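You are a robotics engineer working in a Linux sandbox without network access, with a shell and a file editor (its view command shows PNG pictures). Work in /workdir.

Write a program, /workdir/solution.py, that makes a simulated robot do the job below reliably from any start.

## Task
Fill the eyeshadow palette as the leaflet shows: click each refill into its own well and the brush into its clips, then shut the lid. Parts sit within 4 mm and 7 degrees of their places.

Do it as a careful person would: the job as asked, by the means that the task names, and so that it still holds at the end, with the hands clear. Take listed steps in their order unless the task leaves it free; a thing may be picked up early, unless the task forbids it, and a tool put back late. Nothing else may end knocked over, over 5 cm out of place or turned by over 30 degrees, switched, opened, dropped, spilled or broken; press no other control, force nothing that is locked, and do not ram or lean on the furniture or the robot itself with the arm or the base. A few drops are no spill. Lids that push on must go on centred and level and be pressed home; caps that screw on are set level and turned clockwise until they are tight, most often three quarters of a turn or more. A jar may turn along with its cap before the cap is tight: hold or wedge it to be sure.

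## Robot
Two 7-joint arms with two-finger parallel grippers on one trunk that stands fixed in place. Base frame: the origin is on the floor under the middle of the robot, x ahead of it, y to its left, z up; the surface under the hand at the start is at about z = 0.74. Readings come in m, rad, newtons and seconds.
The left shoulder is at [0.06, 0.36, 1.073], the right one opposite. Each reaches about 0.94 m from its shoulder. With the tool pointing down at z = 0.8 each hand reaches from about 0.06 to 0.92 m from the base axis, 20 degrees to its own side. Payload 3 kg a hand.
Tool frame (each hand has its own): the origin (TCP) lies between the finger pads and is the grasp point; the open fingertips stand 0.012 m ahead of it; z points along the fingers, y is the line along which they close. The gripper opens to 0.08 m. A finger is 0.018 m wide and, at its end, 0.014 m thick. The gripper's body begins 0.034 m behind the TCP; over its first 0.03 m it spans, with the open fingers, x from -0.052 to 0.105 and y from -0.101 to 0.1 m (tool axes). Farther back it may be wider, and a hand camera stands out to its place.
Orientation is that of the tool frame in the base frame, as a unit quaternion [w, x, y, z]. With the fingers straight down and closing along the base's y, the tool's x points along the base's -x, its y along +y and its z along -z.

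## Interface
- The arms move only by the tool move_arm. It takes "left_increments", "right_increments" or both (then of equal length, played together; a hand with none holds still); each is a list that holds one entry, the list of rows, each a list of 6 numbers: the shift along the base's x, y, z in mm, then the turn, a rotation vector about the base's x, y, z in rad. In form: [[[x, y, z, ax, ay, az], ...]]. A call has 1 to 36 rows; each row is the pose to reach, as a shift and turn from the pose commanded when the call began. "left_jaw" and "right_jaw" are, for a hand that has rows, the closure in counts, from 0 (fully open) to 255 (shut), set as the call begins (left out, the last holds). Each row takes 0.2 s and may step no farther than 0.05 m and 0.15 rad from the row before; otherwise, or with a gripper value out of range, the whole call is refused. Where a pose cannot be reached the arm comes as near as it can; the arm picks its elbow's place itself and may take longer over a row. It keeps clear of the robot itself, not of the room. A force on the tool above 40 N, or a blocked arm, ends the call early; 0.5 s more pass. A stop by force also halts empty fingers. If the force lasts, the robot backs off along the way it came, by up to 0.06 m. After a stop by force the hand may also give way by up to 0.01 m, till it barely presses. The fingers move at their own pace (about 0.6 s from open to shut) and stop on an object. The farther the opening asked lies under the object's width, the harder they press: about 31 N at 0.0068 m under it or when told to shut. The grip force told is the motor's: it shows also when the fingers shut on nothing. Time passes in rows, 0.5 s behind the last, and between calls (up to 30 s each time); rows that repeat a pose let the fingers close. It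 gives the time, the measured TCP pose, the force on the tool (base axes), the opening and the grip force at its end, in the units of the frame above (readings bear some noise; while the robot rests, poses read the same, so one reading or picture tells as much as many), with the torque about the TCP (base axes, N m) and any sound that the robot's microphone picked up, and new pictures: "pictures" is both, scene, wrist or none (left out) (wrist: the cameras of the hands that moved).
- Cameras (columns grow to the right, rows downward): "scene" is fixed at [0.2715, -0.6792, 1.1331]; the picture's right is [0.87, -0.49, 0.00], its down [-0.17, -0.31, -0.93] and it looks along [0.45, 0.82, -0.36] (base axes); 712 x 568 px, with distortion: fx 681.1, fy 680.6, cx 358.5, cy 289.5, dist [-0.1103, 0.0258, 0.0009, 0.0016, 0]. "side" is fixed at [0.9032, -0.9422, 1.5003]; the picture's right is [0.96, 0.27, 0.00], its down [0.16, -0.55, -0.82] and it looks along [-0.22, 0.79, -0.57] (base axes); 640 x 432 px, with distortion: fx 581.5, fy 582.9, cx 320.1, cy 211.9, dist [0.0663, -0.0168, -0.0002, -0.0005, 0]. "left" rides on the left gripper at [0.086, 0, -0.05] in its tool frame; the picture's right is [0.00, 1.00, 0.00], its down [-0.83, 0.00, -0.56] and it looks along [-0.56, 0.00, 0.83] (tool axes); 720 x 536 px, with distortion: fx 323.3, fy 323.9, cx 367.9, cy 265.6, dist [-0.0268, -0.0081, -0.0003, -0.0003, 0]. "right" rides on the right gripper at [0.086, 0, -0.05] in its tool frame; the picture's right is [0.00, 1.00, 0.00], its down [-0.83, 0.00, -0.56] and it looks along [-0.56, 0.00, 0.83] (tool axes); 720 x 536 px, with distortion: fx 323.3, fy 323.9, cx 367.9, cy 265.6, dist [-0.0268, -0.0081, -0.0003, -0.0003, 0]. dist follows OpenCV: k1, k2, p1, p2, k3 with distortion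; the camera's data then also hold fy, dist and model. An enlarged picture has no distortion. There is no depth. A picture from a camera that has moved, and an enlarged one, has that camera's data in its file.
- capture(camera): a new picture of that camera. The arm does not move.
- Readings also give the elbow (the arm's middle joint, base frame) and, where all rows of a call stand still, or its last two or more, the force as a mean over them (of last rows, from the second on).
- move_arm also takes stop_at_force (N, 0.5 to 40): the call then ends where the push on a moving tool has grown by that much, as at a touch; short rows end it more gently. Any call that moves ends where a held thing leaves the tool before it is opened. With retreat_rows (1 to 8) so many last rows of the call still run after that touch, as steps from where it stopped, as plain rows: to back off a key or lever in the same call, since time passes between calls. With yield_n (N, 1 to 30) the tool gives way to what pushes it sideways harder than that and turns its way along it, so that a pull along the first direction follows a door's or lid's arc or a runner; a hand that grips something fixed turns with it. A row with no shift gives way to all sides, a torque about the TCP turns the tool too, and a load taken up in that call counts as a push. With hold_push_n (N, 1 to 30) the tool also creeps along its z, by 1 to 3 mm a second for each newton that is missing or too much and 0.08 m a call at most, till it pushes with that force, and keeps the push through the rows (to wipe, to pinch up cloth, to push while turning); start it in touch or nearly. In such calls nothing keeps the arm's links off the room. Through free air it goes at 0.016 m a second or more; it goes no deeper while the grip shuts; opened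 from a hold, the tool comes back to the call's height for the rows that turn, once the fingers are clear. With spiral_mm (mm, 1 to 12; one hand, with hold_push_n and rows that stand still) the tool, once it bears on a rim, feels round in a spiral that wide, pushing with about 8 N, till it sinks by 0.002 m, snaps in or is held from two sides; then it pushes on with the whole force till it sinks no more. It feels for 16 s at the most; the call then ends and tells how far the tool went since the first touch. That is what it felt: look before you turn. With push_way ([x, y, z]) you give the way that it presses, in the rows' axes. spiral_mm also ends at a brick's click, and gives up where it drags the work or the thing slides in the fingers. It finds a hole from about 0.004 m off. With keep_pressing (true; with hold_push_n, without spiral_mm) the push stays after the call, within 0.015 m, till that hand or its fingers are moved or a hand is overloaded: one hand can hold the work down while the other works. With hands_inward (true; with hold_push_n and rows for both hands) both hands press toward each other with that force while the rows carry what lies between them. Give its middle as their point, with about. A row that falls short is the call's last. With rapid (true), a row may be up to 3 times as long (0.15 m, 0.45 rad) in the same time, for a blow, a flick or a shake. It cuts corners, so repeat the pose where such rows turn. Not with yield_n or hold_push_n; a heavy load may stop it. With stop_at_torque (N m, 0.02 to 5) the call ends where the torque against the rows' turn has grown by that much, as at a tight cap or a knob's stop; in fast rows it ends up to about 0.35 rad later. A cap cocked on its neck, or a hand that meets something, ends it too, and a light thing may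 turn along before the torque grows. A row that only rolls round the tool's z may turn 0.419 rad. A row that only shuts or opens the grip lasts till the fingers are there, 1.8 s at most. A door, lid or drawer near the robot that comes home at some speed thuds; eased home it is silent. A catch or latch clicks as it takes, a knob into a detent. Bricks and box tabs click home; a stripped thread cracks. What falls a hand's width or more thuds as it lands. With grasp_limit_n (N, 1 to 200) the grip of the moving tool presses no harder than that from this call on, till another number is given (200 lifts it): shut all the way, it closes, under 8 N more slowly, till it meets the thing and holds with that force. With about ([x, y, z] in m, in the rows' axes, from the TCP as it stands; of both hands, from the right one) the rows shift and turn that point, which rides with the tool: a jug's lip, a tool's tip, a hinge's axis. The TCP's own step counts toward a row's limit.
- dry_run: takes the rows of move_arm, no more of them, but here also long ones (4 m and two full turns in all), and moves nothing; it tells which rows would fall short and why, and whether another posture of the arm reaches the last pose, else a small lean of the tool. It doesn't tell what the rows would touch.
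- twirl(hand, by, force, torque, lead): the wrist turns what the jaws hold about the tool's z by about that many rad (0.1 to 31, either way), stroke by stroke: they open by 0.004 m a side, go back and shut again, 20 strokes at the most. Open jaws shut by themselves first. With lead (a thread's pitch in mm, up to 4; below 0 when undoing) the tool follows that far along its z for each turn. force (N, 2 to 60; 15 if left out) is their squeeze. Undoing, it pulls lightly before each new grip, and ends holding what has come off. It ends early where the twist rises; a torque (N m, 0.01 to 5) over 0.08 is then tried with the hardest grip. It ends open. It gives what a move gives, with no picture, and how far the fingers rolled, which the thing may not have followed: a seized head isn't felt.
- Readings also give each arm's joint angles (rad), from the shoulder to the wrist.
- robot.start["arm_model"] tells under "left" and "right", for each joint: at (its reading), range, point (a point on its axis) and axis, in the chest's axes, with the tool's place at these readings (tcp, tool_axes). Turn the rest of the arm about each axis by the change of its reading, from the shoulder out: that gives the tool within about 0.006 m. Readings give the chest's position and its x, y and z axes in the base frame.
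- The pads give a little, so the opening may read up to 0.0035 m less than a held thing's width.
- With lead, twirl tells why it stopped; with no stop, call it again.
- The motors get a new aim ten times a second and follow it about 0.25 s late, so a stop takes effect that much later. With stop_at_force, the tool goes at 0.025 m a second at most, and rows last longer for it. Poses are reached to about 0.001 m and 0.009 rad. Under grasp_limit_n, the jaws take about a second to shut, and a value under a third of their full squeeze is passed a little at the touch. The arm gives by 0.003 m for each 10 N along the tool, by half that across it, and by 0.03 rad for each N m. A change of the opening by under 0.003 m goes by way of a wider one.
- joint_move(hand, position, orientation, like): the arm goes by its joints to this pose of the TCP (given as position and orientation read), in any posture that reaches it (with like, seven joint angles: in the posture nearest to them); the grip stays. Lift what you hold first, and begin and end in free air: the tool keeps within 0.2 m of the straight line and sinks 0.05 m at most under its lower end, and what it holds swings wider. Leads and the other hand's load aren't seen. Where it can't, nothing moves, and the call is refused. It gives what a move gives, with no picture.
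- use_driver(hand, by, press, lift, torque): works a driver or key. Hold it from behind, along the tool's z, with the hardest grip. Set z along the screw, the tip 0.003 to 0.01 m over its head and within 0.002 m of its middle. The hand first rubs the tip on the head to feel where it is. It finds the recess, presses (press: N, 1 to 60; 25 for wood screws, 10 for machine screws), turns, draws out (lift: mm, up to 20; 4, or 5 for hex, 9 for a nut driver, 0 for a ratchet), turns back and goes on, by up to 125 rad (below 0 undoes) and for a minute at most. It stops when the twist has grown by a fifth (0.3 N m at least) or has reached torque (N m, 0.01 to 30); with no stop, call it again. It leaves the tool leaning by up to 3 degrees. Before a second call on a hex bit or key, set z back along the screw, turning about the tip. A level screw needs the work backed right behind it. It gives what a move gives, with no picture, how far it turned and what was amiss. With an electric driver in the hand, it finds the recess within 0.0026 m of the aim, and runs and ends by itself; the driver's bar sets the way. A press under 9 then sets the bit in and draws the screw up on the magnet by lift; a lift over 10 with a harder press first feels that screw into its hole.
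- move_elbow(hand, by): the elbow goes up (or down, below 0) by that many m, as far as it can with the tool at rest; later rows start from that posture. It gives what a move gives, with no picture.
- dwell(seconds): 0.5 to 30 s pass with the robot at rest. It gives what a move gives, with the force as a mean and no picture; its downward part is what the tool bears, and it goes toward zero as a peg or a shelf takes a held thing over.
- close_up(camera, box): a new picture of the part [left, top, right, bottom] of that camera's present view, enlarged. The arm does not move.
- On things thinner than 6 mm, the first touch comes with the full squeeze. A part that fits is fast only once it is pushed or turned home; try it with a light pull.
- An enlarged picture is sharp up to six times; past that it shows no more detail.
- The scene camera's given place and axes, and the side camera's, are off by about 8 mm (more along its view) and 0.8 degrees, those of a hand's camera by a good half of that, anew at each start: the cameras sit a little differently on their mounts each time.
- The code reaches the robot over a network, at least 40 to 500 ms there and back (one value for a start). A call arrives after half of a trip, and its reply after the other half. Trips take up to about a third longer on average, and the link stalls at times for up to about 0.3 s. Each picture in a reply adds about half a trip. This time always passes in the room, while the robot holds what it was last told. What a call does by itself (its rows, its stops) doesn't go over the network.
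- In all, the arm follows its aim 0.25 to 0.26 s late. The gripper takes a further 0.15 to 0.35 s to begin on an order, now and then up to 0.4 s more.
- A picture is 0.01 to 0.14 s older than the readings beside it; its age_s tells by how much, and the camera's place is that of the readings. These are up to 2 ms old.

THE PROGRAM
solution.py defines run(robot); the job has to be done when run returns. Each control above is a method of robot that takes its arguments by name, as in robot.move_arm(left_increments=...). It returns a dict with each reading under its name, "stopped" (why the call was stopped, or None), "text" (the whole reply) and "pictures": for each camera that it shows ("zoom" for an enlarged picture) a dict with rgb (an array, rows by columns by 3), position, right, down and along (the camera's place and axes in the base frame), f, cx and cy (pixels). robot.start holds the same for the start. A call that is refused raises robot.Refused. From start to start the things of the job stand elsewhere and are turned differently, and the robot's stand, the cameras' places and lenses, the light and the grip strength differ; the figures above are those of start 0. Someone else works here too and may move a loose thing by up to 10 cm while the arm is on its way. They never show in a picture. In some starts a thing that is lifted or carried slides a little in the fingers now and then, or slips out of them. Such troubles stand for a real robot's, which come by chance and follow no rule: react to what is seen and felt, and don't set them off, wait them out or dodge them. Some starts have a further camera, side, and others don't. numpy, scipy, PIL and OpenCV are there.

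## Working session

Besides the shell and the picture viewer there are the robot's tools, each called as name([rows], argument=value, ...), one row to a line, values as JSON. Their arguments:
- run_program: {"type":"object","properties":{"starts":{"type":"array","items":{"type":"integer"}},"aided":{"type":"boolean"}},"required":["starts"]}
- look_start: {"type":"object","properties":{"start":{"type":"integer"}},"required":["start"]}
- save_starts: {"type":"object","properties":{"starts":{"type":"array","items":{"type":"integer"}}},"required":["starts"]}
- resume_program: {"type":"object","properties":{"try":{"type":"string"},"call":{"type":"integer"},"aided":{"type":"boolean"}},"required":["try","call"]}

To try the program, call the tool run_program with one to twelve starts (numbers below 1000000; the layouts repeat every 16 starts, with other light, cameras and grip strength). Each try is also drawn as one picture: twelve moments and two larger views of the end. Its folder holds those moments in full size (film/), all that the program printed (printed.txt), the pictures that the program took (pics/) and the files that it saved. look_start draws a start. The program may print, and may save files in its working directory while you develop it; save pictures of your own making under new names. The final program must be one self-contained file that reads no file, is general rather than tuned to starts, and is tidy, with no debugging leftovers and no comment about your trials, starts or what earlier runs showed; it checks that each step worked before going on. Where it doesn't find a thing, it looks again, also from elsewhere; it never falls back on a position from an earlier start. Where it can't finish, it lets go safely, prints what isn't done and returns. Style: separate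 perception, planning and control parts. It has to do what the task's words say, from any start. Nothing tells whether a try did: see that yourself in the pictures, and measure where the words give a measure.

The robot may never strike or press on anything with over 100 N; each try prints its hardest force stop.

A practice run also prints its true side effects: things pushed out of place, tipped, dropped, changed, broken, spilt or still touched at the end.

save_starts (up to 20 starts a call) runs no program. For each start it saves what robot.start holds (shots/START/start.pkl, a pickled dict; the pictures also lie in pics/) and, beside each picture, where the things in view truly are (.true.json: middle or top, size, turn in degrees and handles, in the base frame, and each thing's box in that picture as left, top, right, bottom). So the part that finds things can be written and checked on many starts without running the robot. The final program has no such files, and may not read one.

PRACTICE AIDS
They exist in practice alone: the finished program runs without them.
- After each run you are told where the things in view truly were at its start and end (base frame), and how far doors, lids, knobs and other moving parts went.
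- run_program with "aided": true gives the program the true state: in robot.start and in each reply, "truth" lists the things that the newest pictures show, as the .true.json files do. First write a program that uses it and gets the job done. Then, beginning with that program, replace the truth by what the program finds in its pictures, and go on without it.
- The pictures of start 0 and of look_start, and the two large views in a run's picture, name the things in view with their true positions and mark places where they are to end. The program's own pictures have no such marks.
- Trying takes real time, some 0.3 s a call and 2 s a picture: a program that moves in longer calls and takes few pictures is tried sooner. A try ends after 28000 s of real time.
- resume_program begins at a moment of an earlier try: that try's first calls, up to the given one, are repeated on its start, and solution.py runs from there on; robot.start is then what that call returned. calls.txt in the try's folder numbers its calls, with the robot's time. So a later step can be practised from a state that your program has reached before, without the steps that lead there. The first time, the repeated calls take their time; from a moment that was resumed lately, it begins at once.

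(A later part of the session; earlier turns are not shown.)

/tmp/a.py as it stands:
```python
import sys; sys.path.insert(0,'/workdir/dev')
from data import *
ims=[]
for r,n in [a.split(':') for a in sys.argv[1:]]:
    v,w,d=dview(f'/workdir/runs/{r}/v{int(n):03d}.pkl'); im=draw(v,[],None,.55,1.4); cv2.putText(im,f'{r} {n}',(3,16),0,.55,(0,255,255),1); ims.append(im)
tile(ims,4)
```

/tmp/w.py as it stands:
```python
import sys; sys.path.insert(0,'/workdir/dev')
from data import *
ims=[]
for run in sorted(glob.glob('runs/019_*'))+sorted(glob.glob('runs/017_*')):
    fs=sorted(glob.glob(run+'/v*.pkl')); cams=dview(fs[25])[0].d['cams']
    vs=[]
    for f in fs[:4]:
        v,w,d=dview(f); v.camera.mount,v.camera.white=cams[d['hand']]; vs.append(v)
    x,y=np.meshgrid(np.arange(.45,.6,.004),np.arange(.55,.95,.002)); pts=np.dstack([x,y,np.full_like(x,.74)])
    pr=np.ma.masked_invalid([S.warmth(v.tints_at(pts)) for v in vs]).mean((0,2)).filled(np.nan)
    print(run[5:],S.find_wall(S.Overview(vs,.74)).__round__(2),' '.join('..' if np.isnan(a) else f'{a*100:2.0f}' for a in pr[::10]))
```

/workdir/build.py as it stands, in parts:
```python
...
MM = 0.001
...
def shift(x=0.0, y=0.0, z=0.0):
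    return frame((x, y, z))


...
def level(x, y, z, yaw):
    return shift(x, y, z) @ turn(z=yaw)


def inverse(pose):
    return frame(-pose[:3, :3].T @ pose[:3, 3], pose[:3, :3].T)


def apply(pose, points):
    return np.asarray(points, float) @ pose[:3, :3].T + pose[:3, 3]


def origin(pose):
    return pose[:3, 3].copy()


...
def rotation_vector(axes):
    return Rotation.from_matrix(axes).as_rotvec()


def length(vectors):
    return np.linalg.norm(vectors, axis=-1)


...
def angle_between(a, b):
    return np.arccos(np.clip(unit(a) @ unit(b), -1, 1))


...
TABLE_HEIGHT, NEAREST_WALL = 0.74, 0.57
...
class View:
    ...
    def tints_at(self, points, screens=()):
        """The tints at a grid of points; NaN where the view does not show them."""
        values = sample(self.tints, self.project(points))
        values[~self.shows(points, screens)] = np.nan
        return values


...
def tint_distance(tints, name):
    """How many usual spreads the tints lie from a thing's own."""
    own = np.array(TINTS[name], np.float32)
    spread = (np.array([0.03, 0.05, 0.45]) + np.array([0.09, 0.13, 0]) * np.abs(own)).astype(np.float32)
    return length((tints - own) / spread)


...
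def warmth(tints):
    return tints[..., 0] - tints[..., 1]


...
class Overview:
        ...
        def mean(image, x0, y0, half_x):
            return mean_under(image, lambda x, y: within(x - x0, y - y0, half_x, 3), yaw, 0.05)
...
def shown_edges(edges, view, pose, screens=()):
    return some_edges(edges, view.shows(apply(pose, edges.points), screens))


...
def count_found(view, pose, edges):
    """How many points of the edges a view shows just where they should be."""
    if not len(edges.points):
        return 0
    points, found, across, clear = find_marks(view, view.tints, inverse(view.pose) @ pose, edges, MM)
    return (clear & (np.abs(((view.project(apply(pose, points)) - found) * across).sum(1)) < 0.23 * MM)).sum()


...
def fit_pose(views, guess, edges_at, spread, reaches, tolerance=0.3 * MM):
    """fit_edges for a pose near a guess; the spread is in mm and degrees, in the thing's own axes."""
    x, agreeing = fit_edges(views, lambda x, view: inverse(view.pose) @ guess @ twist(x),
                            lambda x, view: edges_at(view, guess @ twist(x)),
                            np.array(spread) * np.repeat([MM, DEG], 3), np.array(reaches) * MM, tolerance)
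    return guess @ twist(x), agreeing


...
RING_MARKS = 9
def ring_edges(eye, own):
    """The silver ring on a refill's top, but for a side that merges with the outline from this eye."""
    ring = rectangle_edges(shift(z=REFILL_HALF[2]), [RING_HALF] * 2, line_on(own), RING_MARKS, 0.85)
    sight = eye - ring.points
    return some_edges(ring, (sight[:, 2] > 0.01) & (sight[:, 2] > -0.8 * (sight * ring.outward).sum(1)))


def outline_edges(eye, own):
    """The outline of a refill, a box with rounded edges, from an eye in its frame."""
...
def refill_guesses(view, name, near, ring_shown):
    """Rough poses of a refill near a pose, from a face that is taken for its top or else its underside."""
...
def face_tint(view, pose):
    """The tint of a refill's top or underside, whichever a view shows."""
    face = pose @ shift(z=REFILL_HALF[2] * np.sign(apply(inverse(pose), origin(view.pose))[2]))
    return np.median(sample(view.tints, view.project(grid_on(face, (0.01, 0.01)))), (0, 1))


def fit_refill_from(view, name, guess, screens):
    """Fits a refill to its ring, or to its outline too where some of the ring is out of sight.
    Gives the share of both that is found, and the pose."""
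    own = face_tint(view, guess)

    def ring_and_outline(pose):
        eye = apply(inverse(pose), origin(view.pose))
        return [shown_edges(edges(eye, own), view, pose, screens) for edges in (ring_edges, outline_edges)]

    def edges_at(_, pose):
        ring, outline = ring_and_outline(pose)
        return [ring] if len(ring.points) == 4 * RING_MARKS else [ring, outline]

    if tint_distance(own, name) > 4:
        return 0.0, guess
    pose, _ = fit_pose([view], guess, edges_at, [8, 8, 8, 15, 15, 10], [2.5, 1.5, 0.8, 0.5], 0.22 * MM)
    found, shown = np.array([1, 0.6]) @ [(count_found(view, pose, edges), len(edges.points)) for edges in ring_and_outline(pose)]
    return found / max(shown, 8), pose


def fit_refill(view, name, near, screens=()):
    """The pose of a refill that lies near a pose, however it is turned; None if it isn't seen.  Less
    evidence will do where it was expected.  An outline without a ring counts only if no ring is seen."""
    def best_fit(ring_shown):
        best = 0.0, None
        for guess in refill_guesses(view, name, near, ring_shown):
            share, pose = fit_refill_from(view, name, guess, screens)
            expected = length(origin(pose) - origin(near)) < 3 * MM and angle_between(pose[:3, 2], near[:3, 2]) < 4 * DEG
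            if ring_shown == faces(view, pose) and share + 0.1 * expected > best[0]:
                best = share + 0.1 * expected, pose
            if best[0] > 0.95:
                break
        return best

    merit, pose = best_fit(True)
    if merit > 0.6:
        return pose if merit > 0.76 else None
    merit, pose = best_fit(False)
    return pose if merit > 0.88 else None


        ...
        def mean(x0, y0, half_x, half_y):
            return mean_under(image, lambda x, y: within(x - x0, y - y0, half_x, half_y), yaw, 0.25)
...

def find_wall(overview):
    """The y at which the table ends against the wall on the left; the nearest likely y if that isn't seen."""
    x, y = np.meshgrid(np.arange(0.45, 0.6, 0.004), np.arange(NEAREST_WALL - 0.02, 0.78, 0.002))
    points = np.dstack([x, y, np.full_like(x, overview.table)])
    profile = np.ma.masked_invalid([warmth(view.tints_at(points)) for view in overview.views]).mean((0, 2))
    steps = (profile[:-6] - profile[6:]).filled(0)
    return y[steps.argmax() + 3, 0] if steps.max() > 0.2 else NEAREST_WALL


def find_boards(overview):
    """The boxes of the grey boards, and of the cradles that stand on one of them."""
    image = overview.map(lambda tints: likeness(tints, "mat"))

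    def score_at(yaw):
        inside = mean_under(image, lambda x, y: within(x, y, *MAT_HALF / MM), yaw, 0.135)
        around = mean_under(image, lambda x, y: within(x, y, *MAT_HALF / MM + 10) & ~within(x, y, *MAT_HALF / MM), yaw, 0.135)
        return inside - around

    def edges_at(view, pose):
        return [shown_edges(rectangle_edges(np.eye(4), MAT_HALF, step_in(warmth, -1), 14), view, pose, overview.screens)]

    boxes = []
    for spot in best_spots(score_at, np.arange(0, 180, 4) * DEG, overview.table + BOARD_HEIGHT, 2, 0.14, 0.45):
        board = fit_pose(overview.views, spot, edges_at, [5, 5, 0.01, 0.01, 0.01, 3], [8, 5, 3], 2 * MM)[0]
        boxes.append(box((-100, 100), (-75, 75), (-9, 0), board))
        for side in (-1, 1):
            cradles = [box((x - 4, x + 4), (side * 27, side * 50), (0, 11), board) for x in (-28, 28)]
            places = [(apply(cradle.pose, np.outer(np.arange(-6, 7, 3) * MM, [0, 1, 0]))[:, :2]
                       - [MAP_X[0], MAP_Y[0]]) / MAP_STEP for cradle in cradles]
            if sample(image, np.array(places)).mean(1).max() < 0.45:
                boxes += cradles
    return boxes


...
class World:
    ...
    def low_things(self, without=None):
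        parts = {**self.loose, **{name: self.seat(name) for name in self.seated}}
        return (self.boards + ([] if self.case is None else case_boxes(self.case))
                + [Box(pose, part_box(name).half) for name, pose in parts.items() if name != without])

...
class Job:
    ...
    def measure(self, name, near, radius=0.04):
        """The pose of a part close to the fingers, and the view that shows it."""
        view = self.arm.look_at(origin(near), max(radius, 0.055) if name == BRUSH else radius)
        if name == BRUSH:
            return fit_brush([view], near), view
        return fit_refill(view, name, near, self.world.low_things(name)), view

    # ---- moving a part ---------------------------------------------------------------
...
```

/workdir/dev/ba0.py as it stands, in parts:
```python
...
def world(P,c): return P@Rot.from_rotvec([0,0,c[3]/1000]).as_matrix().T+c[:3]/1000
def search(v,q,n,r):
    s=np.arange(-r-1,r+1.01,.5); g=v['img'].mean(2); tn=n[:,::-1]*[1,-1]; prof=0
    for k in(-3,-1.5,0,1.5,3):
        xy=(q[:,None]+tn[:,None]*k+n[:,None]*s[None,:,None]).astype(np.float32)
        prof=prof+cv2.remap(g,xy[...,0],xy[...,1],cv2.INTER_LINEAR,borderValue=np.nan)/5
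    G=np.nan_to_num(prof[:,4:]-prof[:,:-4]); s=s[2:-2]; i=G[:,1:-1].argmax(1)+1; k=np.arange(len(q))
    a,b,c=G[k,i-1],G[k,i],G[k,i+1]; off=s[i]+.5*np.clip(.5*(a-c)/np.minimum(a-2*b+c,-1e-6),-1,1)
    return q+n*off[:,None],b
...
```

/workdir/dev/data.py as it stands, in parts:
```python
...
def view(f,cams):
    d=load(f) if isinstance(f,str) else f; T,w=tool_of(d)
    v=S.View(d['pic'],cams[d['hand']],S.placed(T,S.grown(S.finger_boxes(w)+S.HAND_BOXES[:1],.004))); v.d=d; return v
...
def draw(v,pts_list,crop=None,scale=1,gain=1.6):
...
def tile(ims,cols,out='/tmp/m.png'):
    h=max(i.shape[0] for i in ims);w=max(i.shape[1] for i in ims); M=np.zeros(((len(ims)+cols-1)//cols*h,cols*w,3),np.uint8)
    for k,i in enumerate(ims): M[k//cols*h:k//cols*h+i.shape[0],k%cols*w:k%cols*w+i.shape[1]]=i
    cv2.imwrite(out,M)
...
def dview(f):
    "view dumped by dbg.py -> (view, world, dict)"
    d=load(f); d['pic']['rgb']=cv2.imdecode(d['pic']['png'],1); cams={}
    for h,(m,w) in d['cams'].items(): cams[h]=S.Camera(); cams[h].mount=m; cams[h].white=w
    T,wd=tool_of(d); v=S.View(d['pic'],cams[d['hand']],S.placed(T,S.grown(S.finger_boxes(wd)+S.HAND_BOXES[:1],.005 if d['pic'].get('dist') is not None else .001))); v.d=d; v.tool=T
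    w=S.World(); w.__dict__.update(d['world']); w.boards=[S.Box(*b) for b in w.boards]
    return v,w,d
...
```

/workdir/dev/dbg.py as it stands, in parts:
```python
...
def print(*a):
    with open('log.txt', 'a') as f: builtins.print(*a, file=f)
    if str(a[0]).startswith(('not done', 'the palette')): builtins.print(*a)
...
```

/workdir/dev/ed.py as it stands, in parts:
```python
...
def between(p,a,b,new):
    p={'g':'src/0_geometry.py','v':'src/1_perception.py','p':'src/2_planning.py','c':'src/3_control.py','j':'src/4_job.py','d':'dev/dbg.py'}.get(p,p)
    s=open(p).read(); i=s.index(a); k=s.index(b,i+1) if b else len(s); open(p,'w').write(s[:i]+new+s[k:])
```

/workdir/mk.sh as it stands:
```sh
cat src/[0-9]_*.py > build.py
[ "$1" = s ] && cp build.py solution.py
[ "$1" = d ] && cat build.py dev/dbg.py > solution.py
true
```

```bash
cd /workdir; sed -i 's/cams=dview(fs\[25\])/cams=dview(fs[min(25,len(fs)-1)])/' /tmp/w.py; python3 /tmp/w.py; cat dev/data.py; cat runs/019_start39/log.txt | grep -v twist | cut -c1-190 | sed -n 1,200p
```

```text
019_start32 0.58 43 43 11  7  6  5  5  4  4  4  3 .. .. .. .. .. .. .. .. ..
019_start35 0.57 42 42 43 43 43 42 41 42 41 42 42 36 .. .. .. .. .. .. .. ..
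019_start39 0.69 40 40 40 40 40 41 40 12  8  7  7 .. .. .. .. .. .. .. .. ..
019_start41 0.63 40 40 41 41 37  7  6  5  4  4  4  4 .. .. .. .. .. .. .. ..
019_start42 0.58 43 43 13  7  6  5  5  4  4  3  3 .. .. .. .. .. .. .. .. ..
019_start43 0.68 43 43 43 43 43 43 42 10  5  5  4  5 .. .. .. .. .. .. .. ..
019_start44 0.57 42 42 42 42 42 42 42 42 41 43 42 .. .. .. .. .. .. .. .. ..
019_start47 0.68 41 41 41 41 41 42 41  7  6  5  5 .. .. .. .. .. .. .. .. ..
017_start18 0.73 42 43 43 42 43 42 42 43 42 40  9 .. .. .. .. .. .. .. .. ..
017_start19 0.57 42 43 43 43 43 42 42 42 41 42 .. .. .. .. .. .. .. .. .. ..
017_start20 0.64 42 42 42 42 41  5  2  2  1  0 -0 .. .. .. .. .. .. .. .. ..
017_start29 0.58 42 41 11  6  5  4  4  3  3  2  3  2 .. .. .. .. .. .. .. ..
017_start30 0.68 42 42 42 42 42 43 42  8  5  5  5 .. .. .. .. .. .. .. .. ..
017_start31 0.68 41 41 41 41 41 42 41 10  5  4  4  4 .. .. .. .. .. .. .. ..
import pickle,glob,numpy as np,sys,os
sys.path.insert(0,'/workdir')
np.set_printoptions(precision=3,suppress=True,linewidth=170)
DIRS={int(d.split('start')[1]):d for d in glob.glob('/workdir/runs/00[89]_start*')}
def load(f): return pickle.load(open(f,'rb'))
def files(s,pat): return sorted(glob.glob(f'{DIRS[s]}/v*{pat}*.pkl'))
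def truth(s): return load(DIRS[s]+'/truth.pkl')
import build as S, cv2
def tool_of(d):
    r=d['reading'];h=d['hand'];q=r[h+'_orientation']
    return S.frame(r[h+'_position'],S.Rotation.from_quat([*q[1:],q[0]]).as_matrix()),r[h+'_grip_width']
def view(f,cams):
    d=load(f) if isinstance(f,str) else f; T,w=tool_of(d)
    v=S.View(d['pic'],cams[d['hand']],S.placed(T,S.grown(S.finger_boxes(w)+S.HAND_BOXES[:1],.004))); v.d=d; return v
def tcase(t): c=t['palette case']; return S.level(*c['centre'][:2],.754,np.radians(c['yaw']+90))
def diff(A,B): return np.r_[(A[:3,3]-B[:3,3])*1000,np.degrees(S.wrapped(S.yaw_of(A)-S.yaw_of(B)))]
def cams_for(s):
    f=f'/tmp/cams{s}.pkl'
    cams={h:S.Camera() for h in('left','right')}
    if os.path.exists(f):
        m,case=load(f)
        for h in cams: cams[h].mount,cams[h].white=m[h]
        return cams,case
    vs=[view(g,cams) for g in files(s,'cal')]; case={}
    for h in cams:
        case[h],ag=S.calibrate([v for v in vs if v.d['hand']==h],tcase(truth(s)))
        if ag<.95: print('calib',s,h,ag)
    pickle.dump(({h:(c.mount,c.white) for h,c in cams.items()},case),open(f,'wb')); return cams,case
def draw(v,pts_list,crop=None,scale=1,gain=1.6):
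    im=np.clip(v.d['pic']['rgb'][...,::-1]*gain,0,255).astype(np.uint8)
    if v.d['pic'].get('dist') is not None: im=cv2.undistort(im,v.lens,np.array(v.d['pic']['dist']))
    o=np.zeros(2)
    if crop is not None:
        c=v.project(crop[0]); r=int(crop[1]*v.pixels_per_metre(crop[0])); o=np.round(c)-r
        im=cv2.getRectSubPix(im,(2*r+1,2*r+1),tuple(np.round(c))); scale=crop[2]/(2*r+1)
    im=cv2.resize(im,None,fx=scale,fy=scale,interpolation=cv2.INTER_CUBIC)
    for pts,col in pts_list:
        for q in ((v.project(pts) if pts.shape[-1]==3 else pts)-o+.5)*scale-.5: cv2.circle(im,tuple(int(a*16) for a in q),20,col,-1,cv2.LINE_AA,4)
    return im
def tile(ims,cols,out='/tmp/m.png'):
    h=max(i.shape[0] for i in ims);w=max(i.shape[1] for i in ims); M=np.zeros(((len(ims)+cols-1)//cols*h,cols*w,3),np.uint8)
    for k,i in enumerate(ims): M[k//cols*h:k//cols*h+i.shape[0],k%cols*w:k%cols*w+i.shape[1]]=i
    cv2.imwrite(out,M)
NAMES={n:('eyeshadow brush' if n=='brush' else n) for n in S.PARTS}
def world_for(s):
    "world from perception of the recorded views (brush from truth)"
    f=f'/tmp/world{s}.pkl'; w=S.World(); t=truth(s)
    L,B=load(f'/tmp/static{s}.pkl'); w.leaflet=L; w.boards=[S.Box(*b) for b in B]; w.case=tcase(t)
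    if os.path.exists(f): w.loose=load(f); return w
    cams,case=cams_for(s)
    for n in S.WELLS:
        v=view(files(s,'zoom_'+n)[0],cams); c=np.array(v.d['truth'][n]['centre']); p=S.fit_refill(v,n,S.shift(*c)); p[:3,3]=c; w.loose[n]=p
    b=t['eyeshadow brush']; lo,hi=b['foot_top_z']; w.loose['brush']=S.level(*b['centre'],np.radians(b['yaw']))@S.shift(z=.0005 if hi<.753 else 0)
    if s in(28,29):
        for sl in(-4.5,4.5,-5.5,5.5):
            p=w.loose['brush']@S.turn(y=np.radians(sl)); ends=S.apply(p,[[-.056,0,0],[.056,0,0]]); top=ends[ends[:,2].argmax()]
            if min(S.length(S.origin(x.pose)-top) for x in w.boards)<min(S.length(S.origin(x.pose)-S.origin(p)) for x in w.boards): w.loose['brush']=p; break
    pickle.dump(w.loose,open(f,'wb')); return w
def topdown(w,centre,half=.2,px=390,extra=(),label=''):
    im=np.full((px,px,3),255,np.uint8); k=px/2/half
    P=lambda p:np.c_[px/2-(p[:,1]-centre[1])*k,px/2-(p[:,0]-centre[0])*k].astype(np.int32)
    col={'purple':(160,50,110),'pink':(160,110,240),'cream':(150,200,200),'teal':(140,140,0),'brown':(30,50,100),'orange':(0,120,240),'brush':(0,0,0)}
    def bx(b,c,th=1): cv2.drawContours(im,[cv2.convexHull(P(S.apply(b.pose,S.CORNERS*b.half)))],0,c,th)
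    for b in w.things(): bx(b,(90,90,90))
    for n,p in w.loose.items(): bx(S.Box(p,S.part_box(n).half),col[n],-1)
    for b in extra: bx(b,(0,0,255))
    cv2.putText(im,label,(3,14),0,.45,(0,0,200),1); return im
def dview(f):
    "view dumped by dbg.py -> (view, world, dict)"
    d=load(f); d['pic']['rgb']=cv2.imdecode(d['pic']['png'],1); cams={}
    for h,(m,w) in d['cams'].items(): cams[h]=S.Camera(); cams[h].mount=m; cams[h].white=w
    T,wd=tool_of(d); v=S.View(d['pic'],cams[d['hand']],S.placed(T,S.grown(S.finger_boxes(wd)+S.HAND_BOXES[:1],.005 if d['pic'].get('dist') is not None else .001))); v.d=d; v.tool=T
    w=S.World(); w.__dict__.update(d['world']); w.boards=[S.Box(*b) for b in w.boards]
    return v,w,d
def show(run,ns,cols=3,scale=.7,gain=1.4):
    ims=[]
    for n in ns:
        v,w,d=dview(f'/workdir/runs/{run}/v{n:03d}.pkl'); im=draw(v,[],None,scale,gain); cv2.putText(im,str(n),(3,16),0,.55,(0,255,255),1); ims.append(im)
    tile(ims,cols)
if __name__=='__main__': show(sys.argv[1],list(map(int,sys.argv[2:])),3 if len(sys.argv)<9 else 4,.7 if len(sys.argv)<9 else .55)
 calib [630.4  95.2 753.3] tilt 0.0 yaw 105 0.69 [array([-2.8, -0.1, -3.2]), array([-0.2, -0.9, -2.6])]
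 examine 41 pink 1 [ 729.6 -231.7  745. ] tilt 0.3 yaw 133 [0.729, -0.233, 0.747]
 examine 45 brush 3 [ 573.  -210.1  753.5] tilt 0.0 yaw 19 [0.574, -0.211, 0.754]
 examine 51 teal 1 [736.4 -35.  746.6] tilt 0.5 yaw 19 [0.736, -0.035, 0.747]
 examine 53 purple 1 [757.7 178.9 745.6] tilt 0.3 yaw -8 [0.758, 0.178, 0.747]
 examine 55 cream 3 [538.3 236.  745.7] tilt 0.1 yaw 35 [0.539, 0.235, 0.747]
 examine 59 orange 1 [654.8 320.7 754.8] tilt 0.5 yaw 72 [0.654, 0.322, 0.756]
 examine 61 brown 2 [821.1 347.6 746. ] tilt 0.2 yaw -36 [0.82, 0.349, 0.747]
done: finding the things
 pick 61 purple left grip[-1.3  0.  16.7] p16.0 [ 0.75  0.18  0.76 -0.04 -0.27 -3.29] 1.1
  held w 0.0305 [757.4 177.6 746.4] tilt 0.5 yaw -8
   call 72 move_arm stopped in row 19 (left hand): the held thing left the tool; the commanded pose is now the measured  []
setback: the left arm was stopped: stopped in row 19 (left hand): the held thing left the tool; the commanded pose is now the measured one
 examine 74 purple 1 [712.6 103.8 755.5] tilt 27.1 yaw 67 [0.713, 0.105, 0.756]
 pick 74 purple left grip[-0.4  0.  13. ] p24.0 [ 0.71  0.11  0.77 -0.3   0.07 -3.54] 0.95
  held w 0.031 [711.7 104.8 755.4] tilt 27.5 yaw 67
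   call 85 move_arm stopped in row 16 (left hand): the held thing left the tool; the commanded pose is now the measured  []
setback: the left arm was stopped: stopped in row 16 (left hand): the held thing left the tool; the commanded pose is now the measured one
 examine 87 purple 1 [671.2 123.2 760.7] tilt 0.2 yaw 174 [0.672, 0.123, 0.761]
 pick 87 purple right grip[-0.1  0.  11.1] p-8.0 [ 0.67  0.12  0.77  0.14 -0.01  1.46] 0.42
  held w 0.031 [671.7 124.5 759.7] tilt 0.1 yaw 173
  aim 98 grip[ 0.6  0.5 10. ] p-8.2 miss [-2.2   0.45 21.84] [-0.3  0.3 -0.4] drop 5.3
  aim 101 grip[1.  0.6 9.9] p-8.3 miss [-0.39 -0.84  0.89] [0.4 0.  0.1] drop 5.3
  aim 103 grip[ 0.6  0.8 10.3] p-8.4 miss [-0.16 -0.15 -1.02] [-0.9  0.6  0.3] drop 5.3
  before press [ 0.18 -0.28  1.33] 0.3
   call 109 move_arm stopped in row 6 (right hand): F; the commanded  ['heard: snap']
  press True 0.7784 [-0.3, -0.3, -0.5]
done: putting in the purple
 pick 110 pink right grip[ 0.   0.  14.8] p-0.0 [ 0.73 -0.23  0.76  0.   -0.    2.33] 0.39
  held w 0.0308 [ 728.4 -232.4  745.7] tilt 0.2 yaw 133
  aim 118 grip[ 0.7  0.5 14.7] p-0.4 miss [-0.6   1.27 19.29] [0.1 0.4 0.2] drop 5.3
  aim 121 grip[ 1.   0.6 14.5] p-0.4 miss [-0.23  0.43  0.5 ] [ 0.1 -0.2  0.2] drop 5.3
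  before press [ 1.08 -0.14  0.9 ] 0.8
   call 127 move_arm stopped in row 6 (right hand): F; the commanded  ['heard: snap']
  press True 0.7757 [-0.2, 0.7, 0.9]
done: putting in the pink
 stroke 131 left 0.09 [ 0.55  0.13  0.84  1.01  0.26 -1.31] [ 0.53  0.19  0.83  0.34  0.09 -1.31]
  swept 132 [  535.     185.7    830.8    340.07    87.53 -1318.7 ] [0.2, 0.6, -0.5] 0.0162 0.1
  swept 134 [  550.     126.8    845.4   1017.6    273.33 -1308.29] [-0.5, 0.1, 2.6] 0.0025 13.7
 pick 136 cream left grip[ 0.  0. 10.] p-0.0 [ 0.54  0.24  0.76  0.   -0.   -0.97] 0.18
  held w 0.0314 [539.2 234.5 747.7] tilt 0.3 yaw 35
 lay 144 1
 examine 151 cream 1 [420.6 179.7 747.1] tilt 0.4 yaw -60 [0.42, 0.181, 0.747]
 stroke 156 left 0.09 [ 0.55  0.13  0.85  0.85  0.22 -1.31] [ 0.53  0.19  0.83  0.17  0.04 -1.31]
  swept 157 [  534.1    186.6    832.     171.96    39.41 -1313.11] [-0.5, 0.1, 0.3] 0.0155 0.1
  swept 158 [  550.8    127.1    845.6    840.28   221.84 -1317.44] [-0.1, -0.2, -0.8] 0.0155 0.1
 pick 160 cream right grip[ 0.   0.  14.8] p-0.0 [ 0.42  0.18  0.76  0.01 -0.    0.52] 0.41
  held w 0.0313 [420.3 181.8 746.2] tilt 0.3 yaw -60
  aim 171 grip[-0.   0.6 14.2] p0.1 miss [ 1.3   0.1  19.42] [ 0.6 -0.2 -0.7] drop 5.3
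  aim 174 grip[-0.3  0.6 14.4] p-0.1 miss [-0.12  0.3   0.41] [-0.4  0.3 -0. ] drop 5.3
  before press [0.28 0.15 1.37] 0.7
   call 182 move_arm stopped in row 5 (right hand): F; the commanded  ['heard: snap']
  press True 0.7756 [0.0, 0.6, 0.4]
done: putting in the cream
 pick 183 teal right grip[ 0.  0. 10.] p-0.0 [ 0.74 -0.04  0.76  0.01 -0.01  0.33] 0.21
  held w 0.0309 [736.8 -34.2 745.5] tilt 0.3 yaw 19
   call 190 move_arm stopped in row 20 (right hand): the held thing left the tool; the commanded pose is now the measured []
setback: the right arm was stopped: stopped in row 20 (right hand): the held thing left the tool; the commanded pose is now the measured one
 examine 194 teal 1 None [0.675, -0.005, 0.747]
 examine 207 teal 2 [675.1  -5.9 747.2] tilt 179.4 yaw 91 [0.675, -0.005, 0.747]
 pick 207 teal right grip[ 1.1  0.  16.5] p46.0 [ 0.68 -0.02  0.76  0.81  0.02 -1.56] 0.71
setback: the teal is no longer where it was
 examine 224 teal 2 [675.8  -5.8 747.1] tilt 179.5 yaw 91 [0.675, -0.005, 0.747]
 pick 224 teal left grip[-0.4  0.  17.9] p46.0 [ 0.66 -0.01  0.76  0.02 -0.8  -3.13] 0.91
  held w 0.0312 [674.7  -5.5 746.1] tilt 179.3 yaw 91
 lay 231 4
 examine 240 teal 1 [691.9 -27.6 755.3] tilt 90.7 yaw -143 [0.692, -0.027, 0.756]
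 pick 240 teal left grip[-5.3  0.  18.2] p-38.0 [ 0.69 -0.04  0.77  0.79 -0.46 -2.09] 1.15
setback: the teal is no longer where it was
 examine 260 teal 2 [692.  -27.8 755.6] tilt 89.9 yaw 150 [0.692, -0.027, 0.756]
 stroke 264 left 0.26 [ 0.55  0.13  0.84  1.18  0.32 -1.3 ] [ 0.54  0.18  0.83  0.51  0.14 -1.3 ]
  swept 265 [  535.1    185.9    827.2    507.08   136.68 -1306.47] [1.0, 0.7, 0.1] 0.016 0.1
  swept 267 [  550.5    127.2    843.    1172.3    327.93 -1295.78] [0.9, -0.1, -2.8] 0.0024 12.4
 pick 269 teal right grip[-5.3  0.  18.2] p-38.0 [ 0.69 -0.04  0.77  0.78 -0.46  4.19] 1.24
setback: no free path for the right hand
 stroke 274 left 0.3 [ 0.68  0.16  0.85  0.84  0.23 -1.3 ] [ 0.67  0.22  0.83  0.17  0.05 -1.3 ]
  swept 275 [  667.9    221.9    832.     173.06    41.63 -1305.88] [0.2, -0.6, 0.3] 0.0162 0.0
  swept 276 [  683.6    163.3    846.1    833.53   229.89 -1306.83] [0.2, 0.5, -0.2] 0.0162 0.0
 pick 278 teal left grip[-5.3  0.  18.2] p-38.0 [ 0.69 -0.04  0.77  0.78 -0.46 -2.1 ] 1.71
setback: the teal is no longer where it was
 examine 297 teal 2 [691.7 -28.5 754.7] tilt 90.7 yaw 32 [0.692, -0.027, 0.756]
 stroke 301 right 0.51 [ 0.55  0.12  0.84  1.17  0.34 -1.29] [ 0.54  0.18  0.83  0.5   0.14 -1.29]
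  swept 302 [  535.7    182.6    828.1    507.35   139.49 -1290.31] [0.4, 0.2, 0.6] 0.0162 0.0
  swept 304 [  551.3    124.8    842.9   1178.25   333.39 -1293.36] [0.5, 1.5, -0.3] 0.0021 10.4
 pick 306 teal right grip[-5.3  0.  18.2] p-38.0 [ 0.69 -0.04  0.77  0.79 -0.46  4.19] 1.85
setback: no free path for the right hand
 shove 306 teal [691.7 -28.5 754.7] tilt 90.7 yaw 32 3.016088999513639 left [ 0.69 -0.03  0.78  0.   -0.    0.  ] [-0.07  0.04  0.  ] True
  press True 0.7844 [-0.4, 0.6, -0.1]
  dragged [-70.62  37.58   0.     0.     0.     0.  ] [619.4    8.2  784.1    0.01  -4.     4.  ] [0.2, 0.5, 2.8] t: 803.5 left_position: [0.6194, 0.0082, 0.7841] left_orientation: [0.002, -
  shoved to 317 [619.4   8.2 754.7] tilt 90.7 yaw 32
 examine 319 teal 1 [625.7   9.2 755. ] tilt 91.4 yaw 41 [0.624, 0.009, 0.756]
 stroke 321 left 0.09 [ 0.55  0.12  0.85  0.84  0.24 -1.29] [ 0.53  0.18  0.83  0.17  0.05 -1.29]
  swept 322 [  535.3    185.4    830.5    169.58    45.15 -1293.03] [0.0, -1.5, 0.4] 0.0162 0.1
  swept 323 [  551.7    123.7    847.     836.97   236.88 -1295.39] [0.6, -0.4, 0.5] 0.0162 0.1
 pick 325 teal left grip[-7.7  0.  20. ] p-38.0 [ 0.62 -0.    0.77  0.8  -0.48 -2.11] 0.96
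setback: the teal is no longer where it was
 examine 343 teal 2 [624.7  10.1 755.5] tilt 92.5 yaw 65 [0.624, 0.009, 0.756]
 stroke 347 right 0.09 [0.55 0.12 0.85 0.84 0.24 1.85] [0.53 0.18 0.83 0.17 0.05 1.85]
  swept 348 [ 533.9   184.4   831.5   165.5    43.39 1851.38] [0.1, -0.1, 0.2] 0.0157 0.1
  swept 350 [ 552.6   124.1   846.7   846.74  247.05 1859.45] [0.2, 0.5, -0.1] 0.0025 12.5
 pick 352 teal right grip[-7.7  0.  20. ] p-38.0 [ 0.62 -0.    0.77  0.82 -0.48  4.18] 1.36
setback: no free path for the right hand
 stroke 354 right 0.23 [0.55 0.12 0.84 1.01 0.29 1.85] [0.54 0.18 0.83 0.34 0.1  1.85]
  swept 355 [ 535.3   183.5   830.    335.81  102.03 1851.75] [-0.2, -0.4, 1.0] 0.0166 0.2
  swept 356 [ 551.8   124.5   845.3  1010.7   283.69 1846.27] [0.2, -0.1, 0.4] 0.0163 0.0
 pick 358 teal left grip[-7.7  0.  20. ] p-38.0 [ 0.62 -0.    0.77  0.82 -0.48 -2.1 ] 1.57
setback: the teal is no longer where it was
 examine 386 teal 2 None [0.624, 0.009, 0.756]
setback: the teal was not found
not done: putting in the teal, putting in the brown, putting in the orange, putting in the brush, shutting the lid
```

```bash
cd /workdir; ls runs/019_start39/v*.pkl | sed 's/.*v//; s/.pkl//' | tr '\n' ' '; python3 /tmp/a.py 019_start39:194 019_start39:207 019_start39:210 019_start39:227 019_start39:240 019_start39:242 019_start39:280 019_start39:386; cat dev/refset.py dev/evref2.py
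```

```text
003 005 008 010 013 015 017 019 021 023 025 028 030 032 034 036 038 041 043 045 051 053 055 059 061 065 074 078 087 092 098 101 103 106 112 118 121 124 140 151 163 171 174 177 185 192 194 196 198 201 203 205 207 210 212 214 218 220 222 224 227 240 242 245 247 251 253 256 258 260 280 283 285 288 290 293 295 297 319 327 329 331 334 336 339 341 343 362 366 368 371 373 376 378 380 384 386 "cache of refill views: (file, name, near, truth, kind)"
import sys,time; sys.path.insert(0,'/workdir/dev')
from data import *
def collect(runs):
    out=[]
    for run in runs:
        for f in sorted(glob.glob(f'/workdir/runs/{run}*/v*.pkl')):
            d=load(f)
            if d['pic'].get('dist') is not None or not d['world']['boards'] or not d['truth']: continue
            d['pic']['rgb']=np.zeros((536,720,3),np.uint8)[:8,:8]; sz=np.array([720,536])
            cam=S.Camera(); cam.mount=d['cams'][d['hand']][0]; v=S.View(d['pic'],cam,[]); T,_=tool_of(d)
            for n in S.WELLS:
                t=d['truth'].get(n)
                if t is None or n in d['world']['seated']: continue
                held=d['held'] and d['held'][0]==n
                if d['held'] and not held: continue
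                c=np.array(t['centre']); near=T@d['held'][1] if held else d['world']['loose'].get(n)
                p=c if near is None else S.origin(near)
                if S.length(v.project(p)-sz/2)<.012*v.pixels_per_metre(p) and S.length(p-S.origin(v.pose))<.36 and v.pixels_per_metre(p)>3500:
                    kind='held' if held else 'new' if near is None else 'known'
                    if near is None: near=S.level(c[0]+.005,c[1]-.004,c[2],np.radians(t['yaw']+30))
                    out.append((f,n,near,t,kind))
    return out
if __name__=='__main__':
    s=collect(sys.argv[1:]); pickle.dump(s,open('/tmp/refset.pkl','wb')); print(len(s),{k:sum(x[4]==k for x in s) for k in('held','new','known')})
import sys,time; sys.path.insert(0,'/workdir/dev')
from data import *
from multiprocessing import Pool
cv2.setNumThreads(1)
def one(it):
    f,name,near,t,kind=it; v,w,d=dview(f); c=np.array(t['centre'])
    p=S.fit_refill(v,name,near,w.low_things(name))
    if p is None: return f[14:-4],name,kind,None,t['tilt']
    return f[14:-4],name,kind,np.r_[(S.origin(p)-c)*1000,np.degrees(S.angle_between(p[:3,2],S.UP))-t['tilt']],t['tilt']
if __name__=='__main__':
    s=load('/tmp/refset.pkl')[::int(sys.argv[1])]
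    with Pool(2) as P: r=P.map(one,s,4)
    for x in r:
        if x[3] is None or S.length(x[3][:3])>3.6 or abs(x[3][3])>3.3: print(*x[:3],None if x[3] is None else x[3].round(1),x[4])
    for k in('held','known','new'):
        a=np.array([x[3] for x in r if x[2]==k and x[3] is not None]); print(k,len(a),np.median(a,0),a.std(0))
```

View /tmp/m.png

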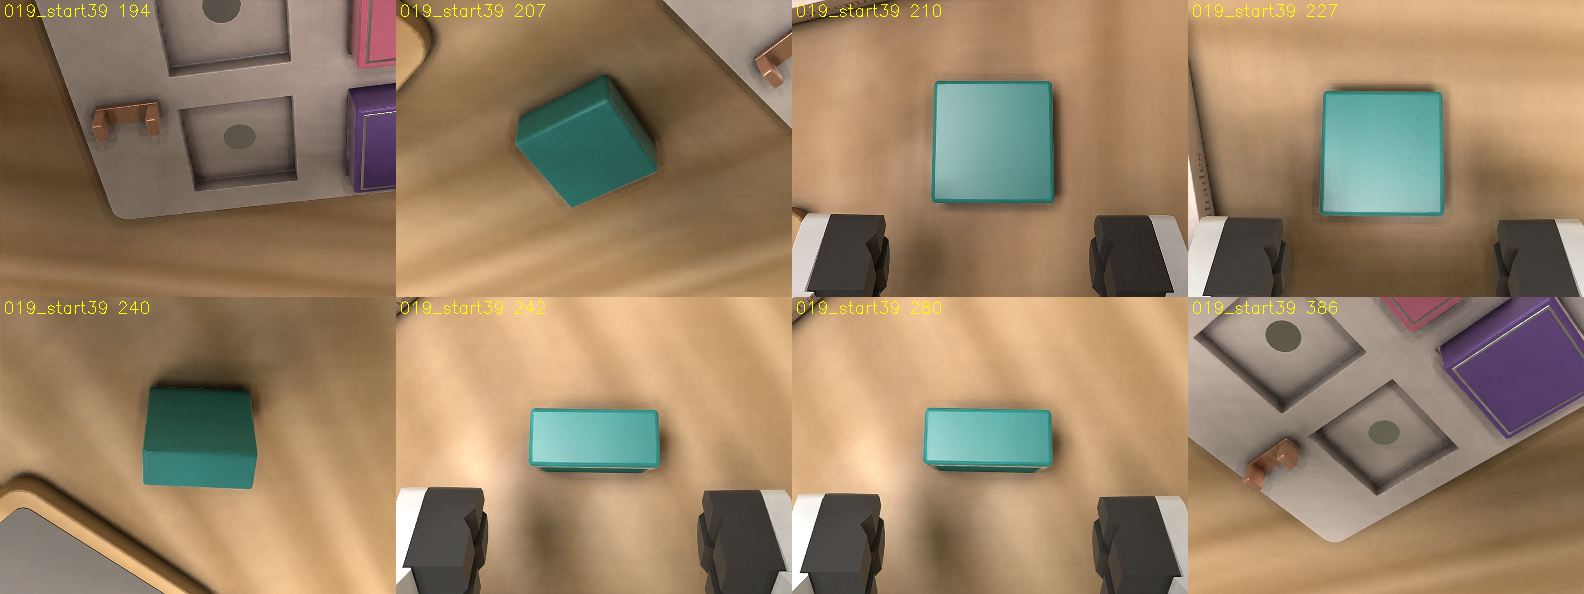

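```bash
cd /workdir; cat > /tmp/e.py <<'EOF'
import sys; sys.path.insert(0,'/workdir/dev'); from ed import *
between('v','def fit_refill_from(','def fit_refill(view',
'''def fit_refill_from(view, guess, screens, spread=(8, 8, 8, 15, 15, 10)):
    """Fits a refill to its ring, or to its outline too where some of the ring is out of sight.
    Gives the share of both that is found, and the pose."""
    own = face_tint(view, guess)

    def ring_and_outline(pose):
        eye = apply(inverse(pose), origin(view.pose))
        return [shown_edges(edges(eye, own), view, pose, screens) for edges in (ring_edges, outline_edges)]

    def edges_at(_, pose):
        ring, outline = ring_and_outline(pose)
        return [ring] if len(ring.points) == 4 * RING_MARKS else [ring, outline]

    pose, _ = fit_pose([view], guess, edges_at, spread, [2.5, 1.5, 0.8, 0.5], 0.22 * MM)
    counts = [(count_found(view, pose, edges), len(edges.points)) for edges in ring_and_outline(pose)]
    found, shown = np.array([1, 0.6]) @ counts
    return found / max(shown, 8), pose


def track_refill(view, known, screens):
    """The pose of a refill that has hardly moved, whatever glare does to its colour; None if it isn't there."""
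    share, pose = fit_refill_from(view, known, screens, (3, 3, 3, 2, 2, 2))
    return pose if share > 0.7 and length(origin(pose) - origin(known)) < 6 * MM else None


''')
sub('v','''        for guess in refill_guesses(view, name, near, ring_shown):
            share, pose = fit_refill_from(view, name, guess, screens)
''','''        for guess in refill_guesses(view, name, near, ring_shown):
            if tint_distance(face_tint(view, guess), name) > 4:
                continue
            share, pose = fit_refill_from(view, guess, screens)
''')
between('v','def find_wall(','def find_boards(',
'''def find_wall(overview):
    """The y at which the table ends against the wall on the left, or else up to which it is seen."""
    x, y = np.meshgrid(np.arange(0.45, 0.6, 0.004), np.arange(NEAREST_WALL - 0.02, 0.9, 0.002))
    points = np.dstack([x, y, np.full_like(x, overview.table)])
    profile = np.ma.masked_invalid([warmth(view.tints_at(points)) for view in overview.views]).mean((0, 2))
    steps = (profile[:-6] - profile[6:]).filled(0)
    if steps.max() > 0.2:
        return y[steps.argmax() + 3, 0]
    return y[profile.filled(0) > 0.3].max(initial=NEAREST_WALL)


''')
sub('j','''        return fit_refill(view, name, near, self.world.low_things(name)), view
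''','''        pose = fit_refill(view, name, near, self.world.low_things(name))
        return track_refill(view, near, self.world.low_things(name)) if pose is None else pose, view
''')
EOF
python3 /tmp/e.py; sh mk.sh; python3 /tmp/w.py | cut -c1-20
cat > /tmp/t1.py <<'EOF'
import sys; sys.path.insert(0,'/workdir/dev')
from data import *
for run,name,ns in (('019_start39','teal',(210,227,242,280,327,362)),):
  for n in ns:
    v,w,d=dview(f'/workdir/runs/{run}/v{n:03d}.pkl'); near=w.loose[name]
    sh,p=S.fit_refill_from(v,near,w.low_things(name),(3,3,3,2,2,2))
    f=S.fit_refill(v,name,near,w.low_things(name))
    print(n,round(sh,2),(S.origin(p)*1000).round(1),np.degrees(S.rotation_vector((S.inverse(near)@p)[:3,:3])).round(1),(S.origin(near)*1000).round(1),d['truth'][name]['centre'],f is not None, S.face_tint(v,near))
    for dx in (.012,.03):
      print('    shifted',[round(S.fit_refill_from(v,S.shift(dx*np.cos(a),dx*np.sin(a))@near,w.low_things(name),(3,3,3,2,2,2))[0],2) for a in np.arange(8)*np.pi/4])
EOF
python3 /tmp/t1.py; grep -v twist runs/019_start32/log.txt | grep -B6 -A6 "no longer" | cut -c1-160
```

```text
019_start32 0.58 43 
019_start35 0.77 42 
019_start39 0.69 40 
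019_start41 0.63 40 
019_start42 0.58 43 
019_start43 0.68 43 
019_start44 0.76 42 
019_start47 0.68 41 
017_start18 0.73 42 
017_start19 0.74 42 
017_start20 0.64 42 
017_start29 0.58 42 
017_start30 0.68 42 
017_start31 0.68 41 
210 1.0 [675.4  -4.4 746.1] [-0.  -0.1  0.1] [675.1  -5.9 747.2] [0.675, -0.005, 0.747] False [-0.44   0.037 -0.078]
    shifted [np.float64(0.38), np.float64(0.0), np.float64(0.38), np.float64(0.0), np.float64(0.38), np.float64(0.0), np.float64(0.25), np.float64(0.0)]
    shifted [np.float64(0.29), np.float64(0.0), np.float64(0.0), np.float64(0.0), np.float64(0.35), np.float64(0.0), np.float64(0.43), np.float64(0.0)]
227 1.0 [674.7  -5.4 746.2] [-0.  -0.   0.1] [675.8  -5.8 747.1] [0.675, -0.005, 0.747] True [-0.487  0.026 -0.27 ]
    shifted [np.float64(0.2), np.float64(0.0), np.float64(0.4), np.float64(0.0), np.float64(0.38), np.float64(0.0), np.float64(0.38), np.float64(0.0)]
    shifted [np.float64(0.43), np.float64(0.0), np.float64(0.35), np.float64(0.0), np.float64(0.0), np.float64(0.0), np.float64(0.38), np.float64(0.0)]
242 0.95 [692.3 -27.1 755.6] [-0.2  0.6  0.1] [691.9 -27.6 755.3] [0.692, -0.027, 0.756] False [-0.348 -0.147 -1.064]
    shifted [np.float64(0.0), np.float64(0.22), np.float64(0.0), np.float64(0.3), np.float64(0.0), np.float64(0.3), np.float64(0.22), np.float64(0.0)]
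    shifted [np.float64(0.0), np.float64(0.0), np.float64(0.0), np.float64(0.0), np.float64(0.29), np.float64(0.0), np.float64(0.0), np.float64(0.0)]
280 0.95 [692.5 -27.3 756.3] [0.4 0.2 0.2] [692.  -27.8 755.6] [0.692, -0.027, 0.756] False [-0.202 -0.142 -1.044]
    shifted [np.float64(0.04), np.float64(0.25), np.float64(0.0), np.float64(0.25), np.float64(0.0), np.float64(0.3), np.float64(0.22), np.float64(0.0)]
    shifted [np.float64(0.0), np.float64(0.0), np.float64(0.0), np.float64(0.0), np.float64(0.27), np.float64(0.0), np.float64(0.0), np.float64(0.0)]
327 1.0 [624.2   9.3 754.6] [-0.2  2.2  0.1] [625.7   9.2 755. ] [0.624, 0.009, 0.756] False [-0.984  0.012 -0.496]
    shifted [np.float64(0.0), np.float64(0.25), np.float64(0.23), np.float64(0.15), np.float64(0.1), np.float64(0.0), np.float64(0.0), np.float64(0.1)]
    shifted [np.float64(0.02), np.float64(0.02), np.float64(0.03), np.float64(0.04), np.float64(0.38), np.float64(0.0), np.float64(0.0), np.float64(0.06)]
362 1.0 [623.8   9.6 754.5] [0.1 2.  0.1] [624.7  10.1 755.5] [0.624, 0.009, 0.756] False [-0.844  0.022 -0.394]
    shifted [np.float64(0.0), np.float64(0.25), np.float64(0.3), np.float64(0.15), np.float64(0.08), np.float64(0.0), np.float64(0.0), np.float64(0.2)]
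    shifted [np.float64(0.02), np.float64(0.03), np.float64(0.05), np.float64(0.0), np.float64(0.3), np.float64(0.08), np.float64(0.0), np.float64(0.0)]
  aim 163 grip[-1.8  0.2 14.5] p-2.4 miss [-0.1  -0.41  0.37] [0.4 0.  0.1] drop 5.3
  before press [0.46 0.23 1.02] 0.3
   call 175 move_arm stopped in row 5 (right hand): F; the commanded  ['heard: snap']
  press True 0.7756 [-0.4, 0.1, 1.4]
done: putting in the teal
 pick 176 brown left grip[ 2.2  0.  15.7] p38.0 [ 0.71  0.27  0.8   0.26  0.26 -3.54] 0.61
setback: the brown is no longer where it was
 examine 198 brown 2 [731.4 216.8 750.5] tilt 14.9 yaw -174 [0.731, 0.217, 0.752]
 pick 198 brown left grip[ 0.   0.  14.8] p-0.0 [ 0.73  0.21  0.76  0.13  0.23 -1.48] 0.52
  held w 0.0311 [730.2 216.9 751.9] tilt 15.0 yaw -174
  aim 207 grip[-0.6  0.1 14.2] p-0.3 miss [ 2.89 -0.08 18.37] [-0.2  0.3  0. ] drop 5.8
  aim 210 grip[-0.6 -0.2 13.8] p-0.3 miss [-0.46  0.64 -0.84] [-0.  -0.3 -0.1] drop 6.3
  aim 212 grip[-0.6 -0.4 13.8] p-0.4 miss [-0.28  0.33  0.62] [0.6 0.1 0. ] drop 6.3
```

```bash
cd /workdir; grep "examine.*brown" runs/019_start32/log.txt;  cat > /tmp/t2.py <<'EOF'
import sys; sys.path.insert(0,'/workdir/dev')
from data import *
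run='019_start32'
import re
n=int(re.search(r'examine (\d+) brown',open(f'/workdir/runs/{run}/log.txt').read()).group(1))
v,w,d=dview(f'/workdir/runs/{run}/v{n:03d}.pkl')
v2,w2,d2=dview(sorted(glob.glob(f'/workdir/runs/{run}/v1[0-6]*.pkl'))[0]); p=w2.loose['brown']
c=np.array(d['truth']['brown']['centre'])
def pts(p):
    eye=S.apply(S.inverse(p),S.origin(v.pose)); return S.apply(p,np.r_[S.ring_edges(eye,np.zeros(3)).points,S.outline_edges(eye,np.zeros(3)).points])
ims=[draw(v,[(pts(p),(0,255,0))],None,1,2)]
near=S.level(c[0],c[1],.75,0)
for rs in (True,False):
  for g in S.refill_guesses(v,'brown',near,rs):
    sh,q=S.fit_refill_from(v,g,w.low_things('brown')); print(rs,round(sh,2),(S.origin(q)*1000).round(1),np.degrees(S.angle_between(q[:3,2],S.UP)).round(1),S.tint_distance(S.face_tint(v,g),'brown').round(1))
tile(ims,1)
EOF
python3 /tmp/t2.py
```

```text
 examine 40 brown 1 [710.1 271.4 781.3] tilt 58.0 yaw 66 [0.731, 0.217, 0.752]
 examine 198 brown 2 [731.4 216.8 750.5] tilt 14.9 yaw -174 [0.731, 0.217, 0.752]
True 0.57 [724.6 222.4 760.6] 15.1 0.7
True 0.83 [731.  216.8 752.1] 14.9 0.7
True 0.47 [742.8 205.6 748.4] 87.6 0.8
True 0.22 [681.5 239.  793.9] 53.3 3.6
True 0.3 [689.1 232.3 802.4] 116.4 3.6
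True 0.0 [727.  261.4 772.6] 116.2 3.5
True 0.6 [715.9 265.9 768.2] 56.6 3.5
True 0.82 [731.  216.8 752.2] 15.0 0.7
True 0.47 [742.6 205.9 748.8] 87.7 0.8
False 0.4 [747.  201.1 727.7] 164.1 0.7
False 0.45 [751.4 196.5 734.4] 92.4 0.8
False 0.22 [685.8 226.4 781.3] 123.5 3.6
False 0.33 [693.1 222.7 788.3] 63.9 3.6
False 0.15 [735.5 257.2 752.9] 63.8 3.4
False 0.57 [727.5 262.6 750.1] 122.0 3.5
False 0.45 [745.1 202.7 730.3] 164.5 0.7
False 0.4 [750.1 198.  737. ] 92.3 0.8
```

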